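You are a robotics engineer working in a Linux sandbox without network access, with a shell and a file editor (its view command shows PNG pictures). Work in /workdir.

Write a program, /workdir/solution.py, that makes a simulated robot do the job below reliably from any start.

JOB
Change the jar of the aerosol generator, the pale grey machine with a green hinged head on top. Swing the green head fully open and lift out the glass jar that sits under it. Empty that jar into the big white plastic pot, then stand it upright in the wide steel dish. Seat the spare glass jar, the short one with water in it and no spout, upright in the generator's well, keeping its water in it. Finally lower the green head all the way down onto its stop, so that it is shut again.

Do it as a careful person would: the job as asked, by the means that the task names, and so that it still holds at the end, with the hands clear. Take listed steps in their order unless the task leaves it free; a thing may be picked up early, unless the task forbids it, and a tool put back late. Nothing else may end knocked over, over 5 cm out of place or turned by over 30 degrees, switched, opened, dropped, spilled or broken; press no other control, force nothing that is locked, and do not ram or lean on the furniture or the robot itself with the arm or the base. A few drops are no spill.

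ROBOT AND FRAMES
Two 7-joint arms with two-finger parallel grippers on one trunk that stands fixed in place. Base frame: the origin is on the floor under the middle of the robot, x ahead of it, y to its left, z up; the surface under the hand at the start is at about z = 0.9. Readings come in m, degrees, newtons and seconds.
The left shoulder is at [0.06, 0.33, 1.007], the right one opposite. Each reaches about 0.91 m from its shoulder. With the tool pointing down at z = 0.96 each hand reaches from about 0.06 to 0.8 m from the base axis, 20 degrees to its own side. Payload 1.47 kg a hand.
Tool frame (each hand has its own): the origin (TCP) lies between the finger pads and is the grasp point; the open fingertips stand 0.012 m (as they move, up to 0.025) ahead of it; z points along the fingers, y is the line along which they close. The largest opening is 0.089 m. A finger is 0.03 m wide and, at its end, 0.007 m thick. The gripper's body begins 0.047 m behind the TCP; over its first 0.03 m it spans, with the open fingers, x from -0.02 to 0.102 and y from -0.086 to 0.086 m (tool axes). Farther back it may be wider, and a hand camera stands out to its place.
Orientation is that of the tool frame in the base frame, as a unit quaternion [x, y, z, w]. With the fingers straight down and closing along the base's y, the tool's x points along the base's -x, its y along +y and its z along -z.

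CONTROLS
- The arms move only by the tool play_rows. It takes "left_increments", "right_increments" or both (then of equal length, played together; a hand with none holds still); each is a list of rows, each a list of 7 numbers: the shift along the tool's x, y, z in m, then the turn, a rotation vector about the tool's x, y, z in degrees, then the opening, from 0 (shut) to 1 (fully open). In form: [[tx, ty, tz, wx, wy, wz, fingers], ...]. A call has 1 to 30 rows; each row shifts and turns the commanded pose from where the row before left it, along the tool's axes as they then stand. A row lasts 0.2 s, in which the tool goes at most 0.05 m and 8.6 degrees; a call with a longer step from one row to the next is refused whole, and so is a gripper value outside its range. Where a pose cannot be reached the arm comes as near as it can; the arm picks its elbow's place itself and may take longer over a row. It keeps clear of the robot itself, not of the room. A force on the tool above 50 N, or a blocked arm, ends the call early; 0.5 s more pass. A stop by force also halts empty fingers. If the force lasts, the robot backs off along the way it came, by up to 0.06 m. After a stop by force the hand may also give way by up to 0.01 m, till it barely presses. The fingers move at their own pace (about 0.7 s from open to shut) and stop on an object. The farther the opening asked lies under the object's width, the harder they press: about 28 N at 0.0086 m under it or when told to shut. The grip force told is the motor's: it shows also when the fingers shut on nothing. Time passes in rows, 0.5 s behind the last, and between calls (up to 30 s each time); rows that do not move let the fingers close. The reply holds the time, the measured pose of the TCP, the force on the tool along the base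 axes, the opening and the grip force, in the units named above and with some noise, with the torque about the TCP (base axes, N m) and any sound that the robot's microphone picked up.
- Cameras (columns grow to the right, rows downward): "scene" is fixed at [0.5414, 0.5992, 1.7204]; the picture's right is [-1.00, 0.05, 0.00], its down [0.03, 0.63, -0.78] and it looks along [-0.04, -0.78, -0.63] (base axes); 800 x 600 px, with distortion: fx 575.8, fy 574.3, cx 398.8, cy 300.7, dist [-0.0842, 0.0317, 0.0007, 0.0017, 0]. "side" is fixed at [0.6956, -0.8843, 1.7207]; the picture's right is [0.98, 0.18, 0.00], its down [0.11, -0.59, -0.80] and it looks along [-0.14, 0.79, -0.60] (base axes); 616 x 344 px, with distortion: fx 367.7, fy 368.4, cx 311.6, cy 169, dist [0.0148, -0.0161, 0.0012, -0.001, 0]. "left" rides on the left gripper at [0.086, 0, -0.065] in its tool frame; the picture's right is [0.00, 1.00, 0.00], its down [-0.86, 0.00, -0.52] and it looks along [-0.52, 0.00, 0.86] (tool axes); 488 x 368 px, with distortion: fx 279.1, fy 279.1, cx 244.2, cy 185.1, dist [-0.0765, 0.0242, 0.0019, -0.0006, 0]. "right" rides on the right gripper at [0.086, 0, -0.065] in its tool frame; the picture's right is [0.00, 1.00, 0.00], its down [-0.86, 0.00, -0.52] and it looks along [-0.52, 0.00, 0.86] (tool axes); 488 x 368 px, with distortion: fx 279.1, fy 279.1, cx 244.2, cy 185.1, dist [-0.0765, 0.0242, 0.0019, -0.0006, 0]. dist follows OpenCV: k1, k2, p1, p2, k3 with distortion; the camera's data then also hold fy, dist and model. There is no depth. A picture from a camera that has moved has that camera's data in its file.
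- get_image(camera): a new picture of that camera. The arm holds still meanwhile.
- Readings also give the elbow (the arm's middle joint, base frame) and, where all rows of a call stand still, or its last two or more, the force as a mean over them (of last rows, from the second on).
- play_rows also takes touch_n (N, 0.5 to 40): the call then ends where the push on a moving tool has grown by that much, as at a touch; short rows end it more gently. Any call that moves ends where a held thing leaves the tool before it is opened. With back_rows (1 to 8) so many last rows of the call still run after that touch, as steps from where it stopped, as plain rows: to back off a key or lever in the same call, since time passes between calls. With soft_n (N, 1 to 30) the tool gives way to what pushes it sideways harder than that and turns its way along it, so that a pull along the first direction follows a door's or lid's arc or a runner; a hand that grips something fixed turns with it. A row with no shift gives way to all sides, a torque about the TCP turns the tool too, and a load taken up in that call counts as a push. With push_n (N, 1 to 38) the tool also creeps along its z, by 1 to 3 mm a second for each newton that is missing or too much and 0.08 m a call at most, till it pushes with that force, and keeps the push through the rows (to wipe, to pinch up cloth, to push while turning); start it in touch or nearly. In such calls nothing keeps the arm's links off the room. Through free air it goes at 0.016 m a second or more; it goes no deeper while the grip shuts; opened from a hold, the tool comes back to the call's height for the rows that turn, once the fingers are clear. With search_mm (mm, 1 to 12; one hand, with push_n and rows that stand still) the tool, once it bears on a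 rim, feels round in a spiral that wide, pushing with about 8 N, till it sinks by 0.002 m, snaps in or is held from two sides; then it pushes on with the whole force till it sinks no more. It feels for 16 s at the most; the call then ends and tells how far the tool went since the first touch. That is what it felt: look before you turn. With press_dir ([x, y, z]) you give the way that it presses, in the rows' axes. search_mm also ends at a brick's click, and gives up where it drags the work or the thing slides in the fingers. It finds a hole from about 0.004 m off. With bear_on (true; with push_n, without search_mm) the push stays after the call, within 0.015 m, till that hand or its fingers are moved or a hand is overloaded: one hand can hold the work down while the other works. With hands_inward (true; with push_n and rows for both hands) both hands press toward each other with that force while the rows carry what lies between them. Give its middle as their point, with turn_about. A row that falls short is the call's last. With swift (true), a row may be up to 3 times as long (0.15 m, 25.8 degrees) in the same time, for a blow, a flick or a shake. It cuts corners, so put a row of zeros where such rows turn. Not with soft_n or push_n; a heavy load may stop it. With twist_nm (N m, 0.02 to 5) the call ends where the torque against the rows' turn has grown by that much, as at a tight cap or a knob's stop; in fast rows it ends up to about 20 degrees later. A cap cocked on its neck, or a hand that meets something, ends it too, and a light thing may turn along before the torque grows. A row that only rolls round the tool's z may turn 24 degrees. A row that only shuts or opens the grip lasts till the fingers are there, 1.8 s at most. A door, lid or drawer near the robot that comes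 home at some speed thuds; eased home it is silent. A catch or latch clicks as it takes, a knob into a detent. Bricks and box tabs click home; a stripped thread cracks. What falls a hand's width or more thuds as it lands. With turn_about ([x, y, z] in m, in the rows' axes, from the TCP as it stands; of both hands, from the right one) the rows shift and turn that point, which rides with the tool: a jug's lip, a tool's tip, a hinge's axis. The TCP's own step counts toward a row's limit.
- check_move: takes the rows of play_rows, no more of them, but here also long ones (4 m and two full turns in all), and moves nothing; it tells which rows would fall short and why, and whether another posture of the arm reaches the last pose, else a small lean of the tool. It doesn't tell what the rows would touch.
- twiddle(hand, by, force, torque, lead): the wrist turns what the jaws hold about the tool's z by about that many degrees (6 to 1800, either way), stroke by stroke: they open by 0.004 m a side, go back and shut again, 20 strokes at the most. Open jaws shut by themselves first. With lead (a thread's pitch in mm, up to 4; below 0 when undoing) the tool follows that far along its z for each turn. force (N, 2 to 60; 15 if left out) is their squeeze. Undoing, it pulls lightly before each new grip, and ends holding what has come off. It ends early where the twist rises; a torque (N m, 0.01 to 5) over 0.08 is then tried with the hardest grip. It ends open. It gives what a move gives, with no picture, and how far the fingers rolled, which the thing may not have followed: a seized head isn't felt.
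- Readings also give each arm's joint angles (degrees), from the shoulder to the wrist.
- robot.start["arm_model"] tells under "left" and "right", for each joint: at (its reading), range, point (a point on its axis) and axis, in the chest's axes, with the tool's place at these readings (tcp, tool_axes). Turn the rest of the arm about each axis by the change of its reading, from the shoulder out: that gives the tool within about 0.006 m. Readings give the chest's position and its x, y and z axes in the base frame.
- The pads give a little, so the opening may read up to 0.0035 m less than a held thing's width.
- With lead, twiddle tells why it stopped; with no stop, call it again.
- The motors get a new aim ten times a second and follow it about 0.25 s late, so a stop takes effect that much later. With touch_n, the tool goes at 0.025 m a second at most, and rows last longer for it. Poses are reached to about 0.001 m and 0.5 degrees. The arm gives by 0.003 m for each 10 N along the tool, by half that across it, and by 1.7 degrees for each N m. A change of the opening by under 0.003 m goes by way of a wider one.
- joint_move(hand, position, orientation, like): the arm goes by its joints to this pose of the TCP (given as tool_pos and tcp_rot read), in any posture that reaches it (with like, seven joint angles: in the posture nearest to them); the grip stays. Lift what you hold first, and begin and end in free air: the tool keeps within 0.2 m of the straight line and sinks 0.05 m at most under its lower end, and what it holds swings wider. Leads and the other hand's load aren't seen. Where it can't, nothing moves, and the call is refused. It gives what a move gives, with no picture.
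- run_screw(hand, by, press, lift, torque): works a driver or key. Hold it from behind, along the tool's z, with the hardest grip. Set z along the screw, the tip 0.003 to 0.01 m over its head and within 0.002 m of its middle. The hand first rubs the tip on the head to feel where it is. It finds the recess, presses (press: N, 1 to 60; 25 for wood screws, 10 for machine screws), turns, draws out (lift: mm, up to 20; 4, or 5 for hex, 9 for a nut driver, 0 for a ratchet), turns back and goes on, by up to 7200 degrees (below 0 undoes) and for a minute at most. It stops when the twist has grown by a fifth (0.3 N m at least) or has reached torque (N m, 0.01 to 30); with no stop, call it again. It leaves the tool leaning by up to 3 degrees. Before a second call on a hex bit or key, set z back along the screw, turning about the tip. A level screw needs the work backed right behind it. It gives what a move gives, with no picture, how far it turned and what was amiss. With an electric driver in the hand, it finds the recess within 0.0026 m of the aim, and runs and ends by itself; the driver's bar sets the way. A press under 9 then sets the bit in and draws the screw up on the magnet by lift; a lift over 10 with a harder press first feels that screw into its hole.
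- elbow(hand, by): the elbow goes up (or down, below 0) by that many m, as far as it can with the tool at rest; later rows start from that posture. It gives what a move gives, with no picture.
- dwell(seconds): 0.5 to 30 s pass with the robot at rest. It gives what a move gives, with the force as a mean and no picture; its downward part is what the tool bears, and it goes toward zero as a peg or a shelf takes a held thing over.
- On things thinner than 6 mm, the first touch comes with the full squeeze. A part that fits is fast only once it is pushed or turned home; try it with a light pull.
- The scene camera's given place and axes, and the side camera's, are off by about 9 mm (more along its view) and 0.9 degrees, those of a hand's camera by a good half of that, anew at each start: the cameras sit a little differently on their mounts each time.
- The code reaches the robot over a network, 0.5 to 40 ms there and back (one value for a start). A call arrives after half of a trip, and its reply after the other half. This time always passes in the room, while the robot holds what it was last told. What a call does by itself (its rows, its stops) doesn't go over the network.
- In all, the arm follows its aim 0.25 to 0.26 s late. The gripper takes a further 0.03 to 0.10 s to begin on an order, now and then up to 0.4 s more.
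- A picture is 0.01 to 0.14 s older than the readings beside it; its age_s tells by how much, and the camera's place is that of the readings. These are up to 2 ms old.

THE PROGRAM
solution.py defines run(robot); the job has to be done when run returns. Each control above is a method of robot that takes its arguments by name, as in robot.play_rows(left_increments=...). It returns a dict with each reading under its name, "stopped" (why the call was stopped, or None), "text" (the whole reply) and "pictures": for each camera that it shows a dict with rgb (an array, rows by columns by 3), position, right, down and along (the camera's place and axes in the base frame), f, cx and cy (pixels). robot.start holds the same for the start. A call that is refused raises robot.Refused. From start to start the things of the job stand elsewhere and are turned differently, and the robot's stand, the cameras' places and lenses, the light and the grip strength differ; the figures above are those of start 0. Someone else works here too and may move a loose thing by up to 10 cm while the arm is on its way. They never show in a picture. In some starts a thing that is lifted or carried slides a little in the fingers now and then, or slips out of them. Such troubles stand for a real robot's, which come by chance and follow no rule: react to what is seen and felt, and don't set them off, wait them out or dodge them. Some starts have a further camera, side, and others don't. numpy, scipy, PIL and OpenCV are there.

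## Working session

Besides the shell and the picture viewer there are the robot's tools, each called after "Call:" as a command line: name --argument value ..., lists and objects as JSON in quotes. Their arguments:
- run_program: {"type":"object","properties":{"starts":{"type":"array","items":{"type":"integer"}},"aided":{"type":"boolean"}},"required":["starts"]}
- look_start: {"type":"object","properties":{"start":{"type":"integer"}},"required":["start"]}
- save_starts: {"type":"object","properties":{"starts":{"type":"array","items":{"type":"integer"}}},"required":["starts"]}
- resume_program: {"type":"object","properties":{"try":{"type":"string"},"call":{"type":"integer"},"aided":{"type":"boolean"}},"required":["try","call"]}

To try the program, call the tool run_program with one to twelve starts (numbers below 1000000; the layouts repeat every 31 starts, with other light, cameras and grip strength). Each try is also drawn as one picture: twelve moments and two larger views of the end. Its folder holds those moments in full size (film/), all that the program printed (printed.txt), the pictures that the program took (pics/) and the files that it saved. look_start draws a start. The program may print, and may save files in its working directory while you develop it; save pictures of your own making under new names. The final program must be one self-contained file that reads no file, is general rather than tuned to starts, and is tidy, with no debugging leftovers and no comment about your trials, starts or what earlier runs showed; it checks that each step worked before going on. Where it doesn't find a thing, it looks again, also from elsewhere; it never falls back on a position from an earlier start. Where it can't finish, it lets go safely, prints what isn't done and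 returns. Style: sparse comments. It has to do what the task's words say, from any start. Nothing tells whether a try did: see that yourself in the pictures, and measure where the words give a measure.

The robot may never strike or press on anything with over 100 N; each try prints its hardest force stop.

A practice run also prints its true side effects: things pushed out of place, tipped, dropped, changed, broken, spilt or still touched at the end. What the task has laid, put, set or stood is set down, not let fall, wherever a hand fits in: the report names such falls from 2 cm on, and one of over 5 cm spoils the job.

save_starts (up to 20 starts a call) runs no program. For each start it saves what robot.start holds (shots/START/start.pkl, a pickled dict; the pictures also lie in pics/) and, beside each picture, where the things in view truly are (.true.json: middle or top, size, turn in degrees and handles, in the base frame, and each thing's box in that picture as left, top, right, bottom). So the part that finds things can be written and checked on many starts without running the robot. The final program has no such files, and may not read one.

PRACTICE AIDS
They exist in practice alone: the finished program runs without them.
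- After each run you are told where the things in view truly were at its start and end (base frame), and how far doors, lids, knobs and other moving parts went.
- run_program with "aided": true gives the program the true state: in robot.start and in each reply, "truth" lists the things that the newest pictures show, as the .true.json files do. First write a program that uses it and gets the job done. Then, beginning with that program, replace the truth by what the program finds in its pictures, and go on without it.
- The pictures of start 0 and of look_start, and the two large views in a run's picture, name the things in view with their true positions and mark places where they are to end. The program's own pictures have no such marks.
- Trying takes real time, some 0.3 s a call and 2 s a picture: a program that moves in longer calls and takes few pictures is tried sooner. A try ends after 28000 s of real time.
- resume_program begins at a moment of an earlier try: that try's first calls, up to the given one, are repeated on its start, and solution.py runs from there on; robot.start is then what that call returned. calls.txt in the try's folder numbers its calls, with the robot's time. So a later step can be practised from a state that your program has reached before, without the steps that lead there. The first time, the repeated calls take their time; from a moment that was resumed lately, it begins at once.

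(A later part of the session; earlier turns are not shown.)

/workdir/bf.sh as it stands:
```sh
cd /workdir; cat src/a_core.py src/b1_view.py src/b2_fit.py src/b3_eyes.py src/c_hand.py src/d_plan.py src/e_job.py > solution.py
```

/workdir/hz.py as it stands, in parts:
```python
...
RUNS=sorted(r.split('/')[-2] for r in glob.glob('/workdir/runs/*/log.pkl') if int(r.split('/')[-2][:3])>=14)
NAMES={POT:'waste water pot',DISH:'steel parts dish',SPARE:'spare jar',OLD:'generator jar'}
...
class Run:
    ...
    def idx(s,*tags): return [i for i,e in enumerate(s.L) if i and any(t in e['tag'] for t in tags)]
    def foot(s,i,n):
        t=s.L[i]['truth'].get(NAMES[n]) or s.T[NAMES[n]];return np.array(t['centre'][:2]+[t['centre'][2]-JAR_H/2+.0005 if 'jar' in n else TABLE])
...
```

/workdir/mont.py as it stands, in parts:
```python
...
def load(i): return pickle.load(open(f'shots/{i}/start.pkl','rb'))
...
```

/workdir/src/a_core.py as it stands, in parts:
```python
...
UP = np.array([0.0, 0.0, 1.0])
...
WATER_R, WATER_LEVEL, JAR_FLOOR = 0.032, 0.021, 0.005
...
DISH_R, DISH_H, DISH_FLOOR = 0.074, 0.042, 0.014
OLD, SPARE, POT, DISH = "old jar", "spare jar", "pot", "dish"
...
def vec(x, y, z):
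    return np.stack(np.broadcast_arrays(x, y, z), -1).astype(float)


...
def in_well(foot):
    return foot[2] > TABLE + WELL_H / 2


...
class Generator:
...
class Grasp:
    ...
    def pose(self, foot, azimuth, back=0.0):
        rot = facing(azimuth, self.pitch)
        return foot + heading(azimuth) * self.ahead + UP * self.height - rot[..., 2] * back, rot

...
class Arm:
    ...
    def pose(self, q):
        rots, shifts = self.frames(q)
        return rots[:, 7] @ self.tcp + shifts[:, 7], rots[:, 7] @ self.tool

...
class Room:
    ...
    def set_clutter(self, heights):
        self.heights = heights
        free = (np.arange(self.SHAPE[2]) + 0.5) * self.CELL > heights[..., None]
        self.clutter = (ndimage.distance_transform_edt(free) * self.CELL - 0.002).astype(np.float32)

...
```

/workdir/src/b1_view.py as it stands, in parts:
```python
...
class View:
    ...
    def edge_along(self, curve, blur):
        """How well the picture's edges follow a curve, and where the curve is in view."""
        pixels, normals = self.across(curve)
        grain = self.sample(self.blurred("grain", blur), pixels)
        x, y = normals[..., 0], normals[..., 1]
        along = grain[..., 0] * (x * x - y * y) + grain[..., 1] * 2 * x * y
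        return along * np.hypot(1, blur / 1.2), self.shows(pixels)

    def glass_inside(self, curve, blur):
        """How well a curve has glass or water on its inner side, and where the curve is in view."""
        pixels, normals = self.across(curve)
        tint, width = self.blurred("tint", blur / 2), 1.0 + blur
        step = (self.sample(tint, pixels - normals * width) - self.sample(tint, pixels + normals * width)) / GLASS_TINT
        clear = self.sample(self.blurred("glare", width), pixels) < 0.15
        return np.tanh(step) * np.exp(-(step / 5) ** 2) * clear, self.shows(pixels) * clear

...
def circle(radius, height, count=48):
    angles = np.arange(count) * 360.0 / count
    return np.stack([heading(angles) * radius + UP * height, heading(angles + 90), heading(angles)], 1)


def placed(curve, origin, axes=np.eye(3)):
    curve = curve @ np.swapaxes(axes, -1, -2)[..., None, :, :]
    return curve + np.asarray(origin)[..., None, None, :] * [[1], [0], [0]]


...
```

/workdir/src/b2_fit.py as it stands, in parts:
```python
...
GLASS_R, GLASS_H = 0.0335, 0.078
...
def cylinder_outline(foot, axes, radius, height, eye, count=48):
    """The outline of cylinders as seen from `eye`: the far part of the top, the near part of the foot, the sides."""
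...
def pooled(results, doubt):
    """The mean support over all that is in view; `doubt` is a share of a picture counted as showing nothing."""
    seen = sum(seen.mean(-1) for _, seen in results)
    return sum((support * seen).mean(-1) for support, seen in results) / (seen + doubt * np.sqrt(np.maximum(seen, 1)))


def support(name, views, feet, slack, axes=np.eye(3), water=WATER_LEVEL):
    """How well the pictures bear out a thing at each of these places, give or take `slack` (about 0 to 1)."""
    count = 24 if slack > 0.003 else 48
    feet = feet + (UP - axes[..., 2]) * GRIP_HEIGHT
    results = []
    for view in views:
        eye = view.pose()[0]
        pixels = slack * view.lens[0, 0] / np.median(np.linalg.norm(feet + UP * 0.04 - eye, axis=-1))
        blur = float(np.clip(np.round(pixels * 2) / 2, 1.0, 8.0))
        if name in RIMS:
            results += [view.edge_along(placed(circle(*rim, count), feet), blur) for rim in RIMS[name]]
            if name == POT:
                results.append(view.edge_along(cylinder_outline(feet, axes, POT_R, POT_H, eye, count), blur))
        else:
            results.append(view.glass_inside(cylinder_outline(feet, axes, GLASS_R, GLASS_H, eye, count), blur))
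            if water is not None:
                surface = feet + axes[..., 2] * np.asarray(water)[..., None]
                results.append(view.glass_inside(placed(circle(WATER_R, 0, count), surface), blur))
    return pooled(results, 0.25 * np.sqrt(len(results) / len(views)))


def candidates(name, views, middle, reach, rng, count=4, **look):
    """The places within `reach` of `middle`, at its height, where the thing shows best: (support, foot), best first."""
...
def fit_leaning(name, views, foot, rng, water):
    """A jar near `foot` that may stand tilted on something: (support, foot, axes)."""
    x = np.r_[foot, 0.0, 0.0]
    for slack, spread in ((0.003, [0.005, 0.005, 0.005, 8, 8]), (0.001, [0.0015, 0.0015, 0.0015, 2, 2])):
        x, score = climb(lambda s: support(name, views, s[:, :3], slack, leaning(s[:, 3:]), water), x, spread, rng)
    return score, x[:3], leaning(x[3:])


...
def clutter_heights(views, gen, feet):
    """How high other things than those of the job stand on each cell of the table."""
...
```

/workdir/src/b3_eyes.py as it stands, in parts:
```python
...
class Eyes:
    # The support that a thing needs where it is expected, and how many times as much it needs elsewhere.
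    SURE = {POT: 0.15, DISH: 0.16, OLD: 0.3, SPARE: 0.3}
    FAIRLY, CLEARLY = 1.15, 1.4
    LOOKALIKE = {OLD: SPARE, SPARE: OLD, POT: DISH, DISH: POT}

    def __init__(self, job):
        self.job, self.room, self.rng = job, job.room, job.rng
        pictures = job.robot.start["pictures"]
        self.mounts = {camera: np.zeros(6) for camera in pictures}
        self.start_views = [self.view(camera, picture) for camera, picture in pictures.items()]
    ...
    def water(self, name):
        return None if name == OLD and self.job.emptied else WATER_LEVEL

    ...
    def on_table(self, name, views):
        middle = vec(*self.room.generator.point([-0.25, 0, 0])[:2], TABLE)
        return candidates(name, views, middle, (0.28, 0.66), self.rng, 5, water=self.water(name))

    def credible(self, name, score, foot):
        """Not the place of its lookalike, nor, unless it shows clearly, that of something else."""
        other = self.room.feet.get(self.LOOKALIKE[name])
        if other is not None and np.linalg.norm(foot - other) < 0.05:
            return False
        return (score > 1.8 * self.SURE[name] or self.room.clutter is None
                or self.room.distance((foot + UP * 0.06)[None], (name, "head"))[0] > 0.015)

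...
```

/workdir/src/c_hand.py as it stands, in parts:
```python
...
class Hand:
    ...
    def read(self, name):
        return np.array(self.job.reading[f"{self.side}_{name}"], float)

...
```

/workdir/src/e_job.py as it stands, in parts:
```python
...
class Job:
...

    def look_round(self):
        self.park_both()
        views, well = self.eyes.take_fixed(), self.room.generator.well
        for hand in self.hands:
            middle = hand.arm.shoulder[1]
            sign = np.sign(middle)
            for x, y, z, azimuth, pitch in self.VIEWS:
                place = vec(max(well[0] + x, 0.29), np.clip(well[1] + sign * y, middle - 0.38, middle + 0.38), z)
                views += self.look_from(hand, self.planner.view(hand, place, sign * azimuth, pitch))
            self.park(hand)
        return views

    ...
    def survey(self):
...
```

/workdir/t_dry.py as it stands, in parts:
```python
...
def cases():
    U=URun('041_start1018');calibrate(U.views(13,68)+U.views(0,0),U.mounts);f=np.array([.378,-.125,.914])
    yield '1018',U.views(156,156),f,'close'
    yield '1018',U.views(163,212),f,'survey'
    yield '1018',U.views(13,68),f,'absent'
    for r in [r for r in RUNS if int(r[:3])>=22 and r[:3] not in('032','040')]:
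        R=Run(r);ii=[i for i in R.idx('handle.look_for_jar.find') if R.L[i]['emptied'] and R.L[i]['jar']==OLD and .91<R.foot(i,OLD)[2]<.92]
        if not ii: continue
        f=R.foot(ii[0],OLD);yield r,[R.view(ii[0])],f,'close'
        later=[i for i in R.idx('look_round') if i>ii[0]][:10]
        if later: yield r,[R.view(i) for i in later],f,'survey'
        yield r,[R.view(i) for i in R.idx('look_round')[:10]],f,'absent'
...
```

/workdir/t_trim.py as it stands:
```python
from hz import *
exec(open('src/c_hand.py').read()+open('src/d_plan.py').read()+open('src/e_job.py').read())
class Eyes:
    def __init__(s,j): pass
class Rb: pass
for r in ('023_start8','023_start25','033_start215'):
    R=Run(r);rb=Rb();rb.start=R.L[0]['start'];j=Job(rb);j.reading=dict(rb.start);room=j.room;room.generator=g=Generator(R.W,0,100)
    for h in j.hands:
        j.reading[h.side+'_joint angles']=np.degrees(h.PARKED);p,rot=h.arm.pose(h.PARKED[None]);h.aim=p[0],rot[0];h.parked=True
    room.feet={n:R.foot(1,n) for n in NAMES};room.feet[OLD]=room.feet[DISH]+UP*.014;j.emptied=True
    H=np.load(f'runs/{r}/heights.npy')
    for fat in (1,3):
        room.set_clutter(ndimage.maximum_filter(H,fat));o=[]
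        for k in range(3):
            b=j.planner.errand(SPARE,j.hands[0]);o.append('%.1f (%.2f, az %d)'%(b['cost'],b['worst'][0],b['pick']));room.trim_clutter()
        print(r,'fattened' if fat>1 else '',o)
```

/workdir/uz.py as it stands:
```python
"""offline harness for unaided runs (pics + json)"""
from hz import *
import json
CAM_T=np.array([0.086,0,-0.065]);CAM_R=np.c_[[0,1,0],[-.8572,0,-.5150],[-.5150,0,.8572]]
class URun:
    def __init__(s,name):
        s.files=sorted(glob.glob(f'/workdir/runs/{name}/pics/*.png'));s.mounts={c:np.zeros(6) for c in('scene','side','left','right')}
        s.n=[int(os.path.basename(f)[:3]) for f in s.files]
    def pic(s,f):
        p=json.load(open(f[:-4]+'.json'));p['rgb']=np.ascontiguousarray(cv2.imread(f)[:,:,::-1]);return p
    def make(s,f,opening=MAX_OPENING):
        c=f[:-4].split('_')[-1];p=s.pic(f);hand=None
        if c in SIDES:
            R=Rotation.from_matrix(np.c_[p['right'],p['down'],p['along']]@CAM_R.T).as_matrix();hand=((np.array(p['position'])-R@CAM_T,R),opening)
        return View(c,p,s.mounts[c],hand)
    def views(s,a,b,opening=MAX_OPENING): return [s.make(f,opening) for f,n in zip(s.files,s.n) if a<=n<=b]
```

```bash
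cd /workdir; cat > t_wet.py <<'E'
"""filled jars: score variants. python t_wet.py part nparts"""
from uz import *
cv2.setNumThreads(1)
W=[0,0]
def support(name, views, feet, slack, axes=np.eye(3), water=WATER_LEVEL):
    count = 24 if slack > 0.003 else 48
    results = []
    for view in views:
        eye = view.pose()[0]
        pixels = slack * view.lens[0, 0] / np.median(np.linalg.norm(feet + UP * 0.04 - eye, axis=-1))
        blur = float(np.clip(np.round(pixels * 2) / 2, 1.0, 8.0))
        c=cylinder_outline(feet, axes, GLASS_R, GLASS_H, eye, count);s,seen=view.glass_inside(c, blur)
        if W[0]: s=s+W[0]*view.edge_along(c,blur)[0]
        if W[1]: e,n=view.edge_along(placed(circle(GLASS_R,GLASS_H,count),feet,axes),blur);s=s+W[1]*(e*n).mean(-1,keepdims=True)
        results.append((s,seen))
        results.append(view.glass_inside(placed(circle(WATER_R, 0, count), feet+UP*water), blur))
    return pooled(results, 0.25*np.sqrt(2))
import hz;hz.support=support
VAR=[(0,0),(.5,.5)];rng=np.random.default_rng(0);out=[]
part,parts=int(sys.argv[1]),int(sys.argv[2])
for r in [r for r in RUNS if int(r[:3])>=22 and r[:3] not in('032','040')][part::parts]:
    R=Run(r);cases=[]
    for i in R.idx('look_for_jar.find'):
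        e=R.L[i];n=e['jar'];f=R.foot(i,n)
        if (n==OLD and e['emptied']) or e['truth'][NAMES[n]].get('tilt',0)>3: continue
        cases.append(((n,'well' if in_well(f) else 'table'),[R.view(i)],f,(.12,.12),f))
    f=R.foot(1,SPARE);cases.append(((SPARE,'survey'),[R.view(i) for i in R.idx('look_round') if i<R.ns],f,(.28,.66),vec(R.W[0]-.25,R.W[1],.9)))
    for kind,V,f,reach,mid in cases[:8]+cases[8:][-1:]:
        for w in VAR:
            W[:]=w;a,p=candidates(OLD,V,f,(.004,.004),rng,1)[0]
            b=max([s for s,q in candidates(OLD,V,mid,reach,rng) if np.linalg.norm(q-f)>.012]+[0])
            out.append((r,kind,w,a,b,np.linalg.norm(p-f)*1e3))
    pickle.dump(out,open(f'view/wet_{part}.pkl','wb'))
E
cat > t_wet2.py <<'E'
import pickle,glob,numpy as np
S={}
for o in sum((pickle.load(open(f,'rb')) for f in glob.glob('view/wet_*.pkl')),[]): S.setdefault(o[1:3],[]).append(o)
for k,v in sorted(S.items()):
    a=np.array([x[3:] for x in v]);print(k,len(v),'score min %.2f p5 %.2f med %.2f | false max %.2f p90 %.2f | margin min %.2f | err max %.1f'%(a[:,0].min(),np.percentile(a[:,0],5),np.median(a[:,0]),a[:,1].max(),np.percentile(a[:,1],90),(a[:,0]-a[:,1]).min(),a[:,2].max()),v[a[:,0].argmin()][0])
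E
export OMP_NUM_THREADS=1 OPENBLAS_NUM_THREADS=1; (timeout 560 python t_wet.py 0 2 & timeout 560 python t_wet.py 1 2; wait); python t_wet2.py
```

```text
(('old jar', 'well'), (0, 0)) 180 score min 0.37 p5 0.43 med 0.50 | false max 0.35 p90 0.25 | margin min 0.14 | err max 3.5 035_start228
(('old jar', 'well'), (0.5, 0.5)) 180 score min 0.47 p5 0.53 med 0.60 | false max 0.33 p90 0.26 | margin min 0.22 | err max 3.7 031_start1005
(('spare jar', 'survey'), (0, 0)) 85 score min 0.49 p5 0.62 med 0.68 | false max 0.50 p90 0.31 | margin min -0.01 | err max 3.9 023_start23
(('spare jar', 'survey'), (0.5, 0.5)) 85 score min 0.59 p5 0.75 med 0.84 | false max 0.58 p90 0.34 | margin min 0.01 | err max 3.5 023_start23
(('spare jar', 'table'), (0, 0)) 186 score min 0.49 p5 0.56 med 0.61 | false max 0.35 p90 0.27 | margin min 0.23 | err max 3.3 031_start209
(('spare jar', 'table'), (0.5, 0.5)) 186 score min 0.62 p5 0.69 med 0.76 | false max 0.40 p90 0.29 | margin min 0.32 | err max 3.3 031_start209
(('spare jar', 'well'), (0, 0)) 79 score min 0.41 p5 0.43 med 0.48 | false max 0.29 p90 0.23 | margin min 0.20 | err max 3.4 025_start26
(('spare jar', 'well'), (0.5, 0.5)) 79 score min 0.50 p5 0.52 med 0.58 | false max 0.28 p90 0.24 | margin min 0.29 | err max 2.9 023_start19
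```

```bash
cd /workdir && python - <<'E'
def sub(p,old,new):
    s=open(p).read();assert s.count(old)==1,(p,old);open(p,'w').write(s.replace(old,new))
sub('src/b2_fit.py',"""            results.append(view.glass_inside(cylinder_outline(feet, axes, GLASS_R, GLASS_H, eye, count), blur))
""","""            outline = cylinder_outline(feet, axes, GLASS_R, GLASS_H, eye, count)
            glass, seen = view.glass_inside(outline, blur)
            rim = np.prod(view.edge_along(placed(circle(GLASS_R, GLASS_H, count), feet, axes), blur), 0)
            results.append((glass + 0.5 * (view.edge_along(outline, blur)[0] + rim.mean(-1, keepdims=True)), seen))
""")
sub('src/b3_eyes.py',"OLD: 0.3, SPARE: 0.3}","OLD: 0.33, SPARE: 0.33}")
E
cat > t_lost3.py <<'E'
"""replays later surveys of runs, with the scores"""
from hz import *
cv2.setNumThreads(1)
exec(open('src/c_hand.py').read()+open('src/d_plan.py').read()+open('src/e_job.py').read())
class Rb: pass
for name in sys.argv[1:]:
    R=Run(name);rb=Rb();rb.start=R.L[0]['start'];j=Job(rb);e=j.eyes
    ii=[i for i in R.idx('look_round','look_closer') if i>=R.ns];groups=np.split(ii,np.nonzero(np.diff(ii)>1)[0]+1)
    for g in groups[:2] if ii else []:
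        g=g[:14]
        l=R.L[g[0]];j.room.generator=Generator(l['gen']['well'],l['gen']['yaw'],l['gen']['angle']);j.room.feet=dict(l['feet']);j.jar,j.emptied=l['jar'],l['emptied'];e.calibrated=True
        j.room.set_clutter(clutter_heights(R.survey(),j.room.generator,{n:R.foot(R.ns-1,n) for n in NAMES}));j.room.feet.pop(j.jar,0)
        V=[R.view(i) for i in g];n=j.jar;t=R.L[g[-1]]['truth'][NAMES[n]];w=e.water(n)
        sc=[(round(float(s),2),round(float(fit_leaning(n,V,f,j.rng,w)[0]),2),bool(e.credible(n,s,f))) for s,f in e.on_table(n,V)[:3]]
        others=[round(float(candidates(n,V,p,(r,r),j.rng,1,water=w)[0][0]),2) for p,r in((j.room.feet[DISH]+UP*DISH_FLOOR,.04),(j.room.generator.well,.004))]
        res=e.survey(V,[]);f=j.room.feet.get(n)
        print(name[4:],n,'true',t['centre'],t.get('tilt'),'| missing:',res,'err',f is not None and ((f-R.foot(g[-1],n))*1e3).round(1).tolist(),'lean %.0f'%np.degrees(np.arccos(min(1,e.axes[n][2,2]))),sc,'dish/well',others,flush=True)
E
export OMP_NUM_THREADS=1 OPENBLAS_NUM_THREADS=1; (timeout 560 python t_lost3.py 036_start231 031_start201 033_start216 017_start13 > view/a.txt 2>&1 & timeout 560 python t_lost3.py 022_start8 020_start8 027_start119 027_start121 027_start123 027_start134 027_start135 > view/b.txt 2>&1; wait); cat view/a.txt view/b.txt
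```

```text
start231 spare jar true [0.325, 0.127, 0.934] 90 | missing: spare jar err False lean 0 [(0.42, 0.51, True), (0.42, 0.53, False), (0.31, 0.35, True)] dish/well [0.5, 0.06]
start231 spare jar true [0.325, 0.127, 0.934] 90 | missing: spare jar err False lean 0 [(0.43, 0.54, True), (0.39, 0.51, False), (0.34, 0.39, True)] dish/well [0.5, 0.06]
start201 old jar true [0.531, 0.224, 0.946] 74 | missing: old jar err False lean 0 [(0.88, 0.88, False), (0.37, 0.39, True), (0.36, 0.42, True)] dish/well [0.1, 0.06]
start216 spare jar true [0.381, 0.367, 0.939] 0 | missing: None err [0.3, -0.6, 0.0] lean 0 [(0.9, 0.9, True), (0.51, 0.58, False), (0.3, 0.38, False)] dish/well [0.58, 0.0]
start13 spare jar true [0.33, 0.115, 0.939] 0 | missing: None err [0.6, 0.4, 0.0] lean 0 [(0.86, 0.87, True), (0.56, 0.6, False), (0.33, 0.43, True)] dish/well [0.59, 0.04]
start8 old jar true [0.704, -0.04, 1.039] 0 | missing: None err [-1.4, 0.6, -1.1] lean 0 [(0.82, 0.83, True), (0.29, 0.35, True), (0.27, 0.35, True)] dish/well [0.07, 0.51]
start119 old jar true [0.755, 0.011, 1.039] 0 | missing: None err [1.3, -1.7, 0.2] lean 0 [(0.77, 0.78, False), (0.3, 0.36, True), (0.28, 0.35, True)] dish/well [0.08, 0.42]
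start121 old jar true [0.755, 0.111, 1.039] 0 | missing: None err [1.9, -0.5, 0.3] lean 0 [(1.01, 1.02, False), (0.33, 0.48, False), (0.33, 0.44, False)] dish/well [0.17, 0.45]
start123 spare jar true [0.391, 0.37, 0.939] 0 | missing: None err [0.2, -1.1, 0.0] lean 0 [(0.88, 0.9, True), (0.51, 0.56, False), (0.29, 0.36, True)] dish/well [0.56, 0.02]
start134 spare jar true [0.806, -0.139, 1.039] 0 | missing: None err [-0.3, 0.3, -2.1] lean 0 [(0.5, 0.6, False), (0.29, 0.36, False), (0.28, 0.33, True)] dish/well [0.58, 0.4]
start135 spare jar true [0.805, 0.158, 1.039] 0 | missing: None err [-0.3, 1.6, 0.3] lean 0 [(0.5, 0.57, False), (0.29, 0.36, True), (0.25, 0.33, False)] dish/well [0.56, 0.39]
```

```bash
cd /workdir && ls && cat bt.sh bf.sh && wc -l src/*
```

```text
ba.py
bf.sh
bt.sh
crop.py
dev_aim.py
dev_closer.py
dev_fail.py
dev_head.py
dev_job0.py
dev_moved.py
dev_noside.py
dev_truth.py
dev_wrap.py
devlib.py
e1.py
e2.py
e3.py
e4.py
e5.py
e6.py
e7.py
emu.py
hz.py
kin.py
lg.py
lint.py
lv.py
m1.py
memmon.sh
mont.py
ov.py
ov2.py
ov3.py
pics
runs
shots
solution.py
src
src_bak_ctx5
src_bak_ctx6
src_bak_ctx7
start0
summ.py
t_1005.py
t_1005b.py
t_1014.py
t_1014b.py
t_1018.py
t_1021.py
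t_c.py
t_c2.py
t_cal.py
t_cmp.py
t_cr.py
t_d.py
t_dish.py
t_dry.py
t_e.py
t_f.py
t_f2.py
t_f3.py
t_fix.py
t_g.py
t_gr.py
t_gr2.py
t_gr3.py
t_gs.py
t_gs2.py
t_h.py
t_h2.py
t_h3.py
t_j.py
t_j2.py
t_j3.py
t_lost.py
t_lost2.py
t_lost3.py
t_ly.py
t_m.py
t_mem.py
t_mv.py
t_p.py
t_pk.py
t_pk2.py
t_pl.py
t_pl2.py
t_pm.py
t_pm2.py
t_s.py
t_sm.py
t_sm2.py
t_sv.py
t_trim.py
t_v.py
t_wet.py
t_wet2.py
tile.py
tplan.py
uz.py
view
cd /workdir; sh bf.sh; cat dev_wrap.py "$@" >> solution.py
cd /workdir; cat src/a_core.py src/b1_view.py src/b2_fit.py src/b3_eyes.py src/c_hand.py src/d_plan.py src/e_job.py > solution.py
  431 src/a_core.py
  251 src/b1_view.py
  263 src/b2_fit.py
  147 src/b3_eyes.py
  123 src/c_hand.py
  152 src/d_plan.py
  399 src/e_job.py
 1766 total
```

```bash
cd /workdir && sh bt.sh && python -c "import ast;ast.parse(open('solution.py').read())" && cat src/e_job.py
```

```text
# ---------------------------------------------------------------- the job

class Job:
    TRIES = 4
    # Where a hand looks from: place from the well (y to the hand's own side), height, azimuth, pitch.
    VIEWS = ((-0.5, 0.42, 1.28, -5, 40), (-0.3, 0.3, 1.28, -40, 55), (-0.46, 0.16, 1.28, 25, 48),
             (-0.44, 0.05, 1.18, 5, 15))

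    def __init__(self, robot):
        self.robot, self.reading = robot, robot.start
        self.rng = np.random.default_rng(0)
        self.room = Room()
        self.hands = [Hand(self, side) for side in SIDES]
        self.planner = Planner(self)
        self.jar, self.emptied = OLD, False

    def other(self, hand):
        return self.hands[1 - self.hands.index(hand)]

    def park(self, hand):
        for _ in range(self.TRIES):
            if hand.parked:
                return
            plan = self.planner.park(hand)
            hand.parked = plan["cost"] < Plans.TOO_COSTLY and hand.travel(plan)
            if not hand.parked:
                plan = self.planner.unwind(hand)
                if plan["worst"][:3].max() < 1:
                    hand.travel(plan)
        if not hand.parked:
            raise Failure(f"no free way for the {hand.side} arm")

    def park_both(self):
        for hand in sorted(self.hands, key=lambda h: -abs(h.aim[0][1])):
            self.park(hand)

    def reach(self, way):
        """Brings the better hand to where a step begins; gives it with its plan from there."""
        well = self.room.generator.well
        hands = [hand for hand in self.hands if np.linalg.norm((well - hand.arm.shoulder)[:2]) < 0.86]
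        if not hands:
            raise Failure("the generator is out of reach")
        for _ in range(self.TRIES):
            plans = {hand: way(hand) for hand in hands}
            hand = min(hands, key=lambda h: plans[h]["cost"] + 0.3 * h.parked)
            self.park(self.other(hand))
            if plans[hand]["cost"] >= Plans.TOO_COSTLY:
                if hand.parked:
                    self.room.trim_clutter()
                self.park(hand)
            elif hand.travel(plans[hand]):
                plan = way(hand, plans[hand])
                if plan["cost"] < min(plans[hand]["cost"] + 2.0, Plans.TOO_COSTLY):
                    return hand, plan
        raise Failure("no free way for either arm")

    def look_from(self, hand, plan):
        return [self.eyes.take(hand.side)] if plan["cost"] < Plans.TOO_COSTLY and hand.travel(plan) else []

    def look_round(self):
        self.park_both()
        views, well = self.eyes.take_fixed(), self.room.generator.well
        for hand in self.hands:
            middle = hand.arm.shoulder[1]
            sign = np.sign(middle)
            for x, y, z, azimuth, pitch in self.VIEWS:
                place = vec(max(well[0] + x, 0.29), np.clip(well[1] + sign * y, middle - 0.38, middle + 0.38), z)
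                views += self.look_from(hand, self.planner.view(hand, place, sign * azimuth, pitch))
            self.park(hand)
        return views

    def look_closer(self, feet):
        views = []
        for hand in self.hands:
            for foot in feet:
                views += self.look_from(hand, self.planner.view_of(hand, foot))
            self.park(hand)
        return views

    def survey(self):
        eyes = self.eyes
        if not (self.room.generator or eyes.spot_generator(eyes.start_views)):
            self.park_both()
            if not eyes.spot_generator([eyes.take(camera) for camera in eyes.mounts]):
                raise Failure("the generator isn't in view")
        views, seen_closely = self.look_round(), []
        if not eyes.calibrated:
            calibrate(views + eyes.start_views, eyes.mounts)
            views += [view for view in eyes.start_views if view.hand]
            if not eyes.locate_generator(views):
                raise Failure("the generator doesn't show clearly")
        while missing := eyes.survey(views, seen_closely):
            if missing in seen_closely:
                raise Failure(f"the {missing} isn't standing anywhere in view")
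            seen_closely.append(missing)
            views += self.look_closer([foot for _, foot in eyes.on_table(missing, views)[:2]])

    def see_head(self, hand):
        for _ in range(2):
            if self.eyes.head(hand):
                return self.room.generator
            hand.must(hand.backed(0.04))
        raise Failure("the generator's head isn't in view")

    def swing_head(self, stop):
        for _ in range(self.TRIES):
            hand, _ = self.reach(lambda *how: self.planner.head(stop, *how))
            if abs(self.see_head(hand).angle - stop) > 5 and self.pinch(hand):
                gen = self.room.generator
                near, end = (HEAD_OPEN - 6.0, HEAD_OPEN - 1.5) if stop else (8.0, -1.0)
                if hand.move(gen.swing(gen.angle, near), step=0.015):
                    hand.move(gen.swing(near, end), step=0.0006)
                hand.set_fingers(TAB_WIDTH + 0.014)
                hand.must(hand.backed(0.04))
                gen.angle = stop
            gen = self.room.generator
            pressed = abs(gen.angle - stop) <= 5 and self.press_home(hand, stop)
            hand.set_fingers(MAX_OPENING)
            hand.must(gen.view_pose(gen.angle))
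            if abs(self.see_head(hand).angle - stop) < 3 and pressed:
                self.room.generator.angle = stop
                return
        raise Failure("the head didn't reach its stop")

    def pinch(self, hand):
        gen = self.room.generator
        hand.must(gen.pinch_pose(gen.angle, 0.05))
        gen = self.see_head(hand)
        hand.set_fingers(TAB_WIDTH + 0.02)
        hand.must(gen.pinch_pose(gen.angle, 0.025))
        hand.move(gen.pinch_pose(gen.angle), step=0.004, touch=8)
        if np.linalg.norm(hand.pose[0] - gen.pinch_pose(gen.angle)[0]) < 0.005:
            hand.set_fingers(TAB_WIDTH - 0.005)
            if hand.opening > TAB_WIDTH - 0.003:
                return True
            hand.set_fingers(TAB_WIDTH + 0.02)
        hand.must(hand.backed(0.04))
        return False

    def press_home(self, hand, stop):
        gen = self.room.generator
        hand.set_fingers(0.0)
        if stop < HEAD_OPEN:
            hand.must(hand.shifted(UP * 0.03))
        hand.must(gen.press_pose(stop, 0.02))
        if hand.move(gen.press_pose(stop, 0.008), touch=5):
            hand.move(gen.press_pose(stop, -0.006), step=0.0007, touch=5)
        off = np.linalg.norm(hand.pose[0] - gen.press_pose(stop, 0.0)[0])
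        hand.must(gen.press_pose(stop, 0.025))
        return off < 0.005

    def take(self):
        for _ in range(self.TRIES):
            hand, plan = self.reach(lambda *how: self.planner.errand(self.jar, *how))
            if self.close_in(hand, plan):
                return hand
        raise Failure(f"the {self.jar} couldn't be gripped")

    def look_for_jar(self, hand):
        """Tells whether the jar shows from the empty hand; where it doesn't, all is surveyed anew."""
        if self.eyes.find(self.jar, hand):
            return True
        self.withdraw(hand)
        self.survey()
        return False

    def withdraw(self, hand):
        """Takes an open hand away from a jar that may be standing at its fingers."""
        gap = (self.room.feet[self.jar] + UP * GRIP_HEIGHT - hand.aim[0]) @ hand.aim[1][:, 2]
        if gap < 0.09:
            hand.must(hand.backed(min(0.1 - gap, 0.1)))
        hand.must(hand.shifted(UP * 0.06))

    def close_in(self, hand, plan):
        grasp, azimuth = Grasp(plan["pitch"]), plan["pick"]
        for _ in range(2 * self.TRIES):
            if not self.look_for_jar(hand):
                return False
            foot = self.room.feet[self.jar]
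            p, rot = grasp.pose(foot, azimuth)
            off = rot.T @ (p - hand.aim[0])
            if np.hypot(off[0], off[1]) > 0.007:
                if off[2] < 0.09:
                    hand.must(hand.backed(min(0.1 - off[2], 0.06)))
                if self.planner.errand(self.jar, hand, plan)["cost"] > min(plan["cost"] + 2.0, Plans.TOO_COSTLY):
                    hand.must(hand.shifted(UP * 0.08))
                    return False
                hand.must(grasp.pose(foot, azimuth, 0.1))
            elif off[2] > 0.07:
                hand.must(grasp.pose(foot, azimuth, 0.05))
            elif not hand.move((p, rot), touch=5):
                hand.must(hand.backed(0.06))
            else:
                hand.set_fingers(2 * JAR_R - 0.013)
                if abs(hand.opening - 2 * JAR_R) < 0.004:
                    hand.grasp = grasp
                    self.eyes.held(hand, standing=True)
                    return True
                hand.set_fingers(MAX_OPENING)
                hand.must(hand.backed(0.1))
        return False

    def lift(self, hand):
        """Lifts the jar clear; tells whether it is still held low enough to be carried."""
        foot = hand.foot
        for goal in (foot + UP * CLEAR, self.room.generator.door(hand.azimuth) if in_well(foot) else above(foot)):
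            hand.must(hand.carrying(goal), step=0.015)
            self.eyes.held(hand)
            if hand.grasp.height > GRIP_HEIGHT + 0.016:
                return False
        return True

    def planned(self, hand, way, *arguments):
        for attempt in range(self.TRIES):
            if attempt >= 2:
                self.room.trim_clutter()
            plan = way(self.planner.holding(hand), *arguments)
            if plan["cost"] < Plans.TOO_COSTLY:
                return plan
        raise Failure(f"no free way on with the {self.jar}")

    def still_there(self, name, hand, just_seen=False):
        """With `just_seen`, a thing that the held jar now hides counts as there unless it shows elsewhere."""
        before = self.room.feet[name]
        return (self.eyes.find(name, hand) or just_seen) and np.linalg.norm(self.room.feet[name] - before) < 0.025

    def empty(self, hand):
        feet = self.room.feet
        for attempt in range(self.TRIES):
            plan = self.planned(hand, self.planner.onward, OLD)
            azimuth, aside = plan["pour"], plan["aside"]
            hand.must(hand.carrying(above(feet[POT], azimuth, Planner.STAND_OFF + JAR_R), azimuth))
            hand.raise_elbow()
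            if not self.still_there(POT, hand):
                continue
            hand.must(hand.carrying(pour_foot(feet[POT], azimuth, aside)))
            poured = self.still_there(POT, hand, attempt > 0)
            if poured:
                self.pour(hand, feet[POT], azimuth, aside)
            hand.must(hand.carrying(above(hand.foot)))
            if poured and not self.eyes.shows_water(hand):
                self.emptied, hand.grasp.level = True, JAR_FLOOR
                return
        raise Failure("the old jar couldn't be emptied")

    def pour(self, hand, pot, azimuth, aside):
        def tipping(a, b):
            return lambda t: hand.grasp.pouring(pot, azimuth, aside, a + (b - a) * t)

        hand.must(tipping(0, 45))
        hand.must(tipping(45, Planner.POUR_TILT), degrees=2.5)
        hand.rest(3.0)
        hand.must(tipping(Planner.POUR_TILT, 0))

    def bring_near(self, hand, place):
        azimuth = self.planned(hand, self.planner.set_down, place, self.jar)["down"]
        hand.must(hand.carrying(above(place, azimuth, Planner.STAND_OFF), azimuth))
        hand.raise_elbow()

    def lower(self, hand, foot):
        """Lowers the jar till it stands; gives how far over the expected place that was."""
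        hand.must(hand.carrying(foot + UP * 0.025))
        if hand.move(hand.carrying(foot - UP * 0.015), step=0.003, touch=4):
            return -np.inf
        return hand.foot[2] - foot[2]

    def let_go(self, hand, height):
        self.room.feet[self.jar], hand.grasp = vec(*hand.foot[:2], height), None
        self.eyes.axes[self.jar] = np.eye(3)
        hand.set_fingers(MAX_OPENING)
        hand.must(hand.backed(0.1))

    def stand_in_dish(self, hand):
        feet = self.room.feet
        self.eyes.held(hand)
        for attempt in range(self.TRIES):
            self.bring_near(hand, feet[DISH] + UP * DISH_FLOOR)
            if not self.still_there(DISH, hand):
                continue
            hand.must(hand.carrying(above(feet[DISH])))
            hand.must(hand.carrying(feet[DISH] + UP * (DISH_H + 0.03)))
            over_dish = self.still_there(DISH, hand, attempt > 0)
            if over_dish and abs(self.lower(hand, feet[DISH] + UP * DISH_FLOOR)) < 0.012:
                return self.let_go(hand, TABLE + DISH_FLOOR)
            hand.must(hand.carrying(above(hand.foot)))
        raise Failure("the old jar found no stand in the dish")

    def bring_over_well(self, hand):
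        azimuth = self.planned(hand, self.planner.seat, self.jar)["seat"]
        hand.must(hand.carrying(self.room.generator.door(azimuth), azimuth))
        hand.raise_elbow()
        self.eyes.held(hand)
        hand.must(hand.carrying(self.eyes.well(hand) + UP * CLEAR))
        self.eyes.held(hand)

    def seat(self, hand):
        for _ in range(self.TRIES):
            if np.linalg.norm((hand.foot - self.room.generator.well)[:2]) > 0.01:
                self.bring_over_well(hand)
            well = self.room.generator.well
            height = self.lower(hand, well)
            if height > 0.006:
                hand.feel_down()
                height = hand.foot[2] - well[2]
            if abs(height) < 0.01:
                return self.let_go(hand, well[2])
            hand.must(hand.carrying(well + UP * CLEAR))
            hand.must(hand.carrying(self.room.generator.door(hand.azimuth)))
        raise Failure(f"the {self.jar} didn't go into the well")

    def put_back(self, hand):
        foot = self.room.feet[self.jar]
        if in_well(foot):
            return self.seat(hand)
        if np.linalg.norm((hand.foot - foot)[:2]) > 0.03:
            self.bring_near(hand, foot)
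            hand.must(hand.carrying(above(foot)))
        self.lower(hand, foot)
        self.let_go(hand, foot[2])

    def in_place(self):
        feet = self.room.feet
        if self.eyes.axes[self.jar][2, 2] < np.cos(np.radians(6)):
            return False
        if self.jar == SPARE:
            return np.linalg.norm(feet[SPARE] - self.room.generator.well) < 0.008
        return self.emptied and np.linalg.norm(feet[OLD] - feet[DISH] - UP * DISH_FLOOR) < 0.03

    def handle(self, jar):
        self.jar = jar
        for _ in range(self.TRIES):
            if self.in_place():
                return
            hand = self.take()
            try:
                if not self.lift(hand):
                    self.put_back(hand)
                elif jar == SPARE:
                    self.seat(hand)
                else:
                    if not self.emptied:
                        self.empty(hand)
                    self.stand_in_dish(hand)
            except Slipped:
                self.let_slip(hand)
                self.survey()
            else:
                if self.look_for_jar(hand):
                    self.withdraw(hand)
        if not self.in_place():
            raise Failure(f"the {jar} didn't get to its place")

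    def let_slip(self, hand):
        """Forgets where the jar was and draws the opened fingers away from where it may have landed."""
        self.room.feet.pop(self.jar)
        hand.grasp = None
        hand.set_fingers(MAX_OPENING)
        if hand.aim[0][2] < CARRY_Z + 0.025:
            hand.move(hand.backed(0.1))

    def stand_down(self):
        """Puts back what is held and takes the hands away, as far as that still goes."""
        for hand in self.hands:
            if hand.grasp:
                with suppress(Failure, Slipped, self.robot.Refused):
                    self.put_back(hand)
                    continue
                with suppress(Slipped, self.robot.Refused):
                    if hand.grasp:
                        hand.move(hand.shifted(UP * (TABLE - 0.01 - hand.foot[2])), step=0.004, touch=4)
                self.let_slip(hand)
            elif hand.fingers < 1:
                hand.set_fingers(MAX_OPENING)
                hand.move(hand.backed(0.06))
        with suppress(Failure, self.robot.Refused):
            self.park_both()


def run(robot):
    job = Job(robot)
    steps = [("open the head", lambda: job.swing_head(HEAD_OPEN)),
             ("empty the old jar and stand it in the dish", lambda: job.handle(OLD)),
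             ("seat the spare jar", lambda: job.handle(SPARE)),
             ("shut the head", lambda: job.swing_head(0.0))]
    for _ in range(3):
        try:
            job.survey()
            while steps:
                steps[0][1]()
                del steps[0]
        except (Failure, robot.Refused) as reason:
            print(f"Held up: {reason}.")
        job.stand_down()
        if not steps:
            return
    print(f"Not done: {'; '.join(name for name, _ in steps)}.")
```

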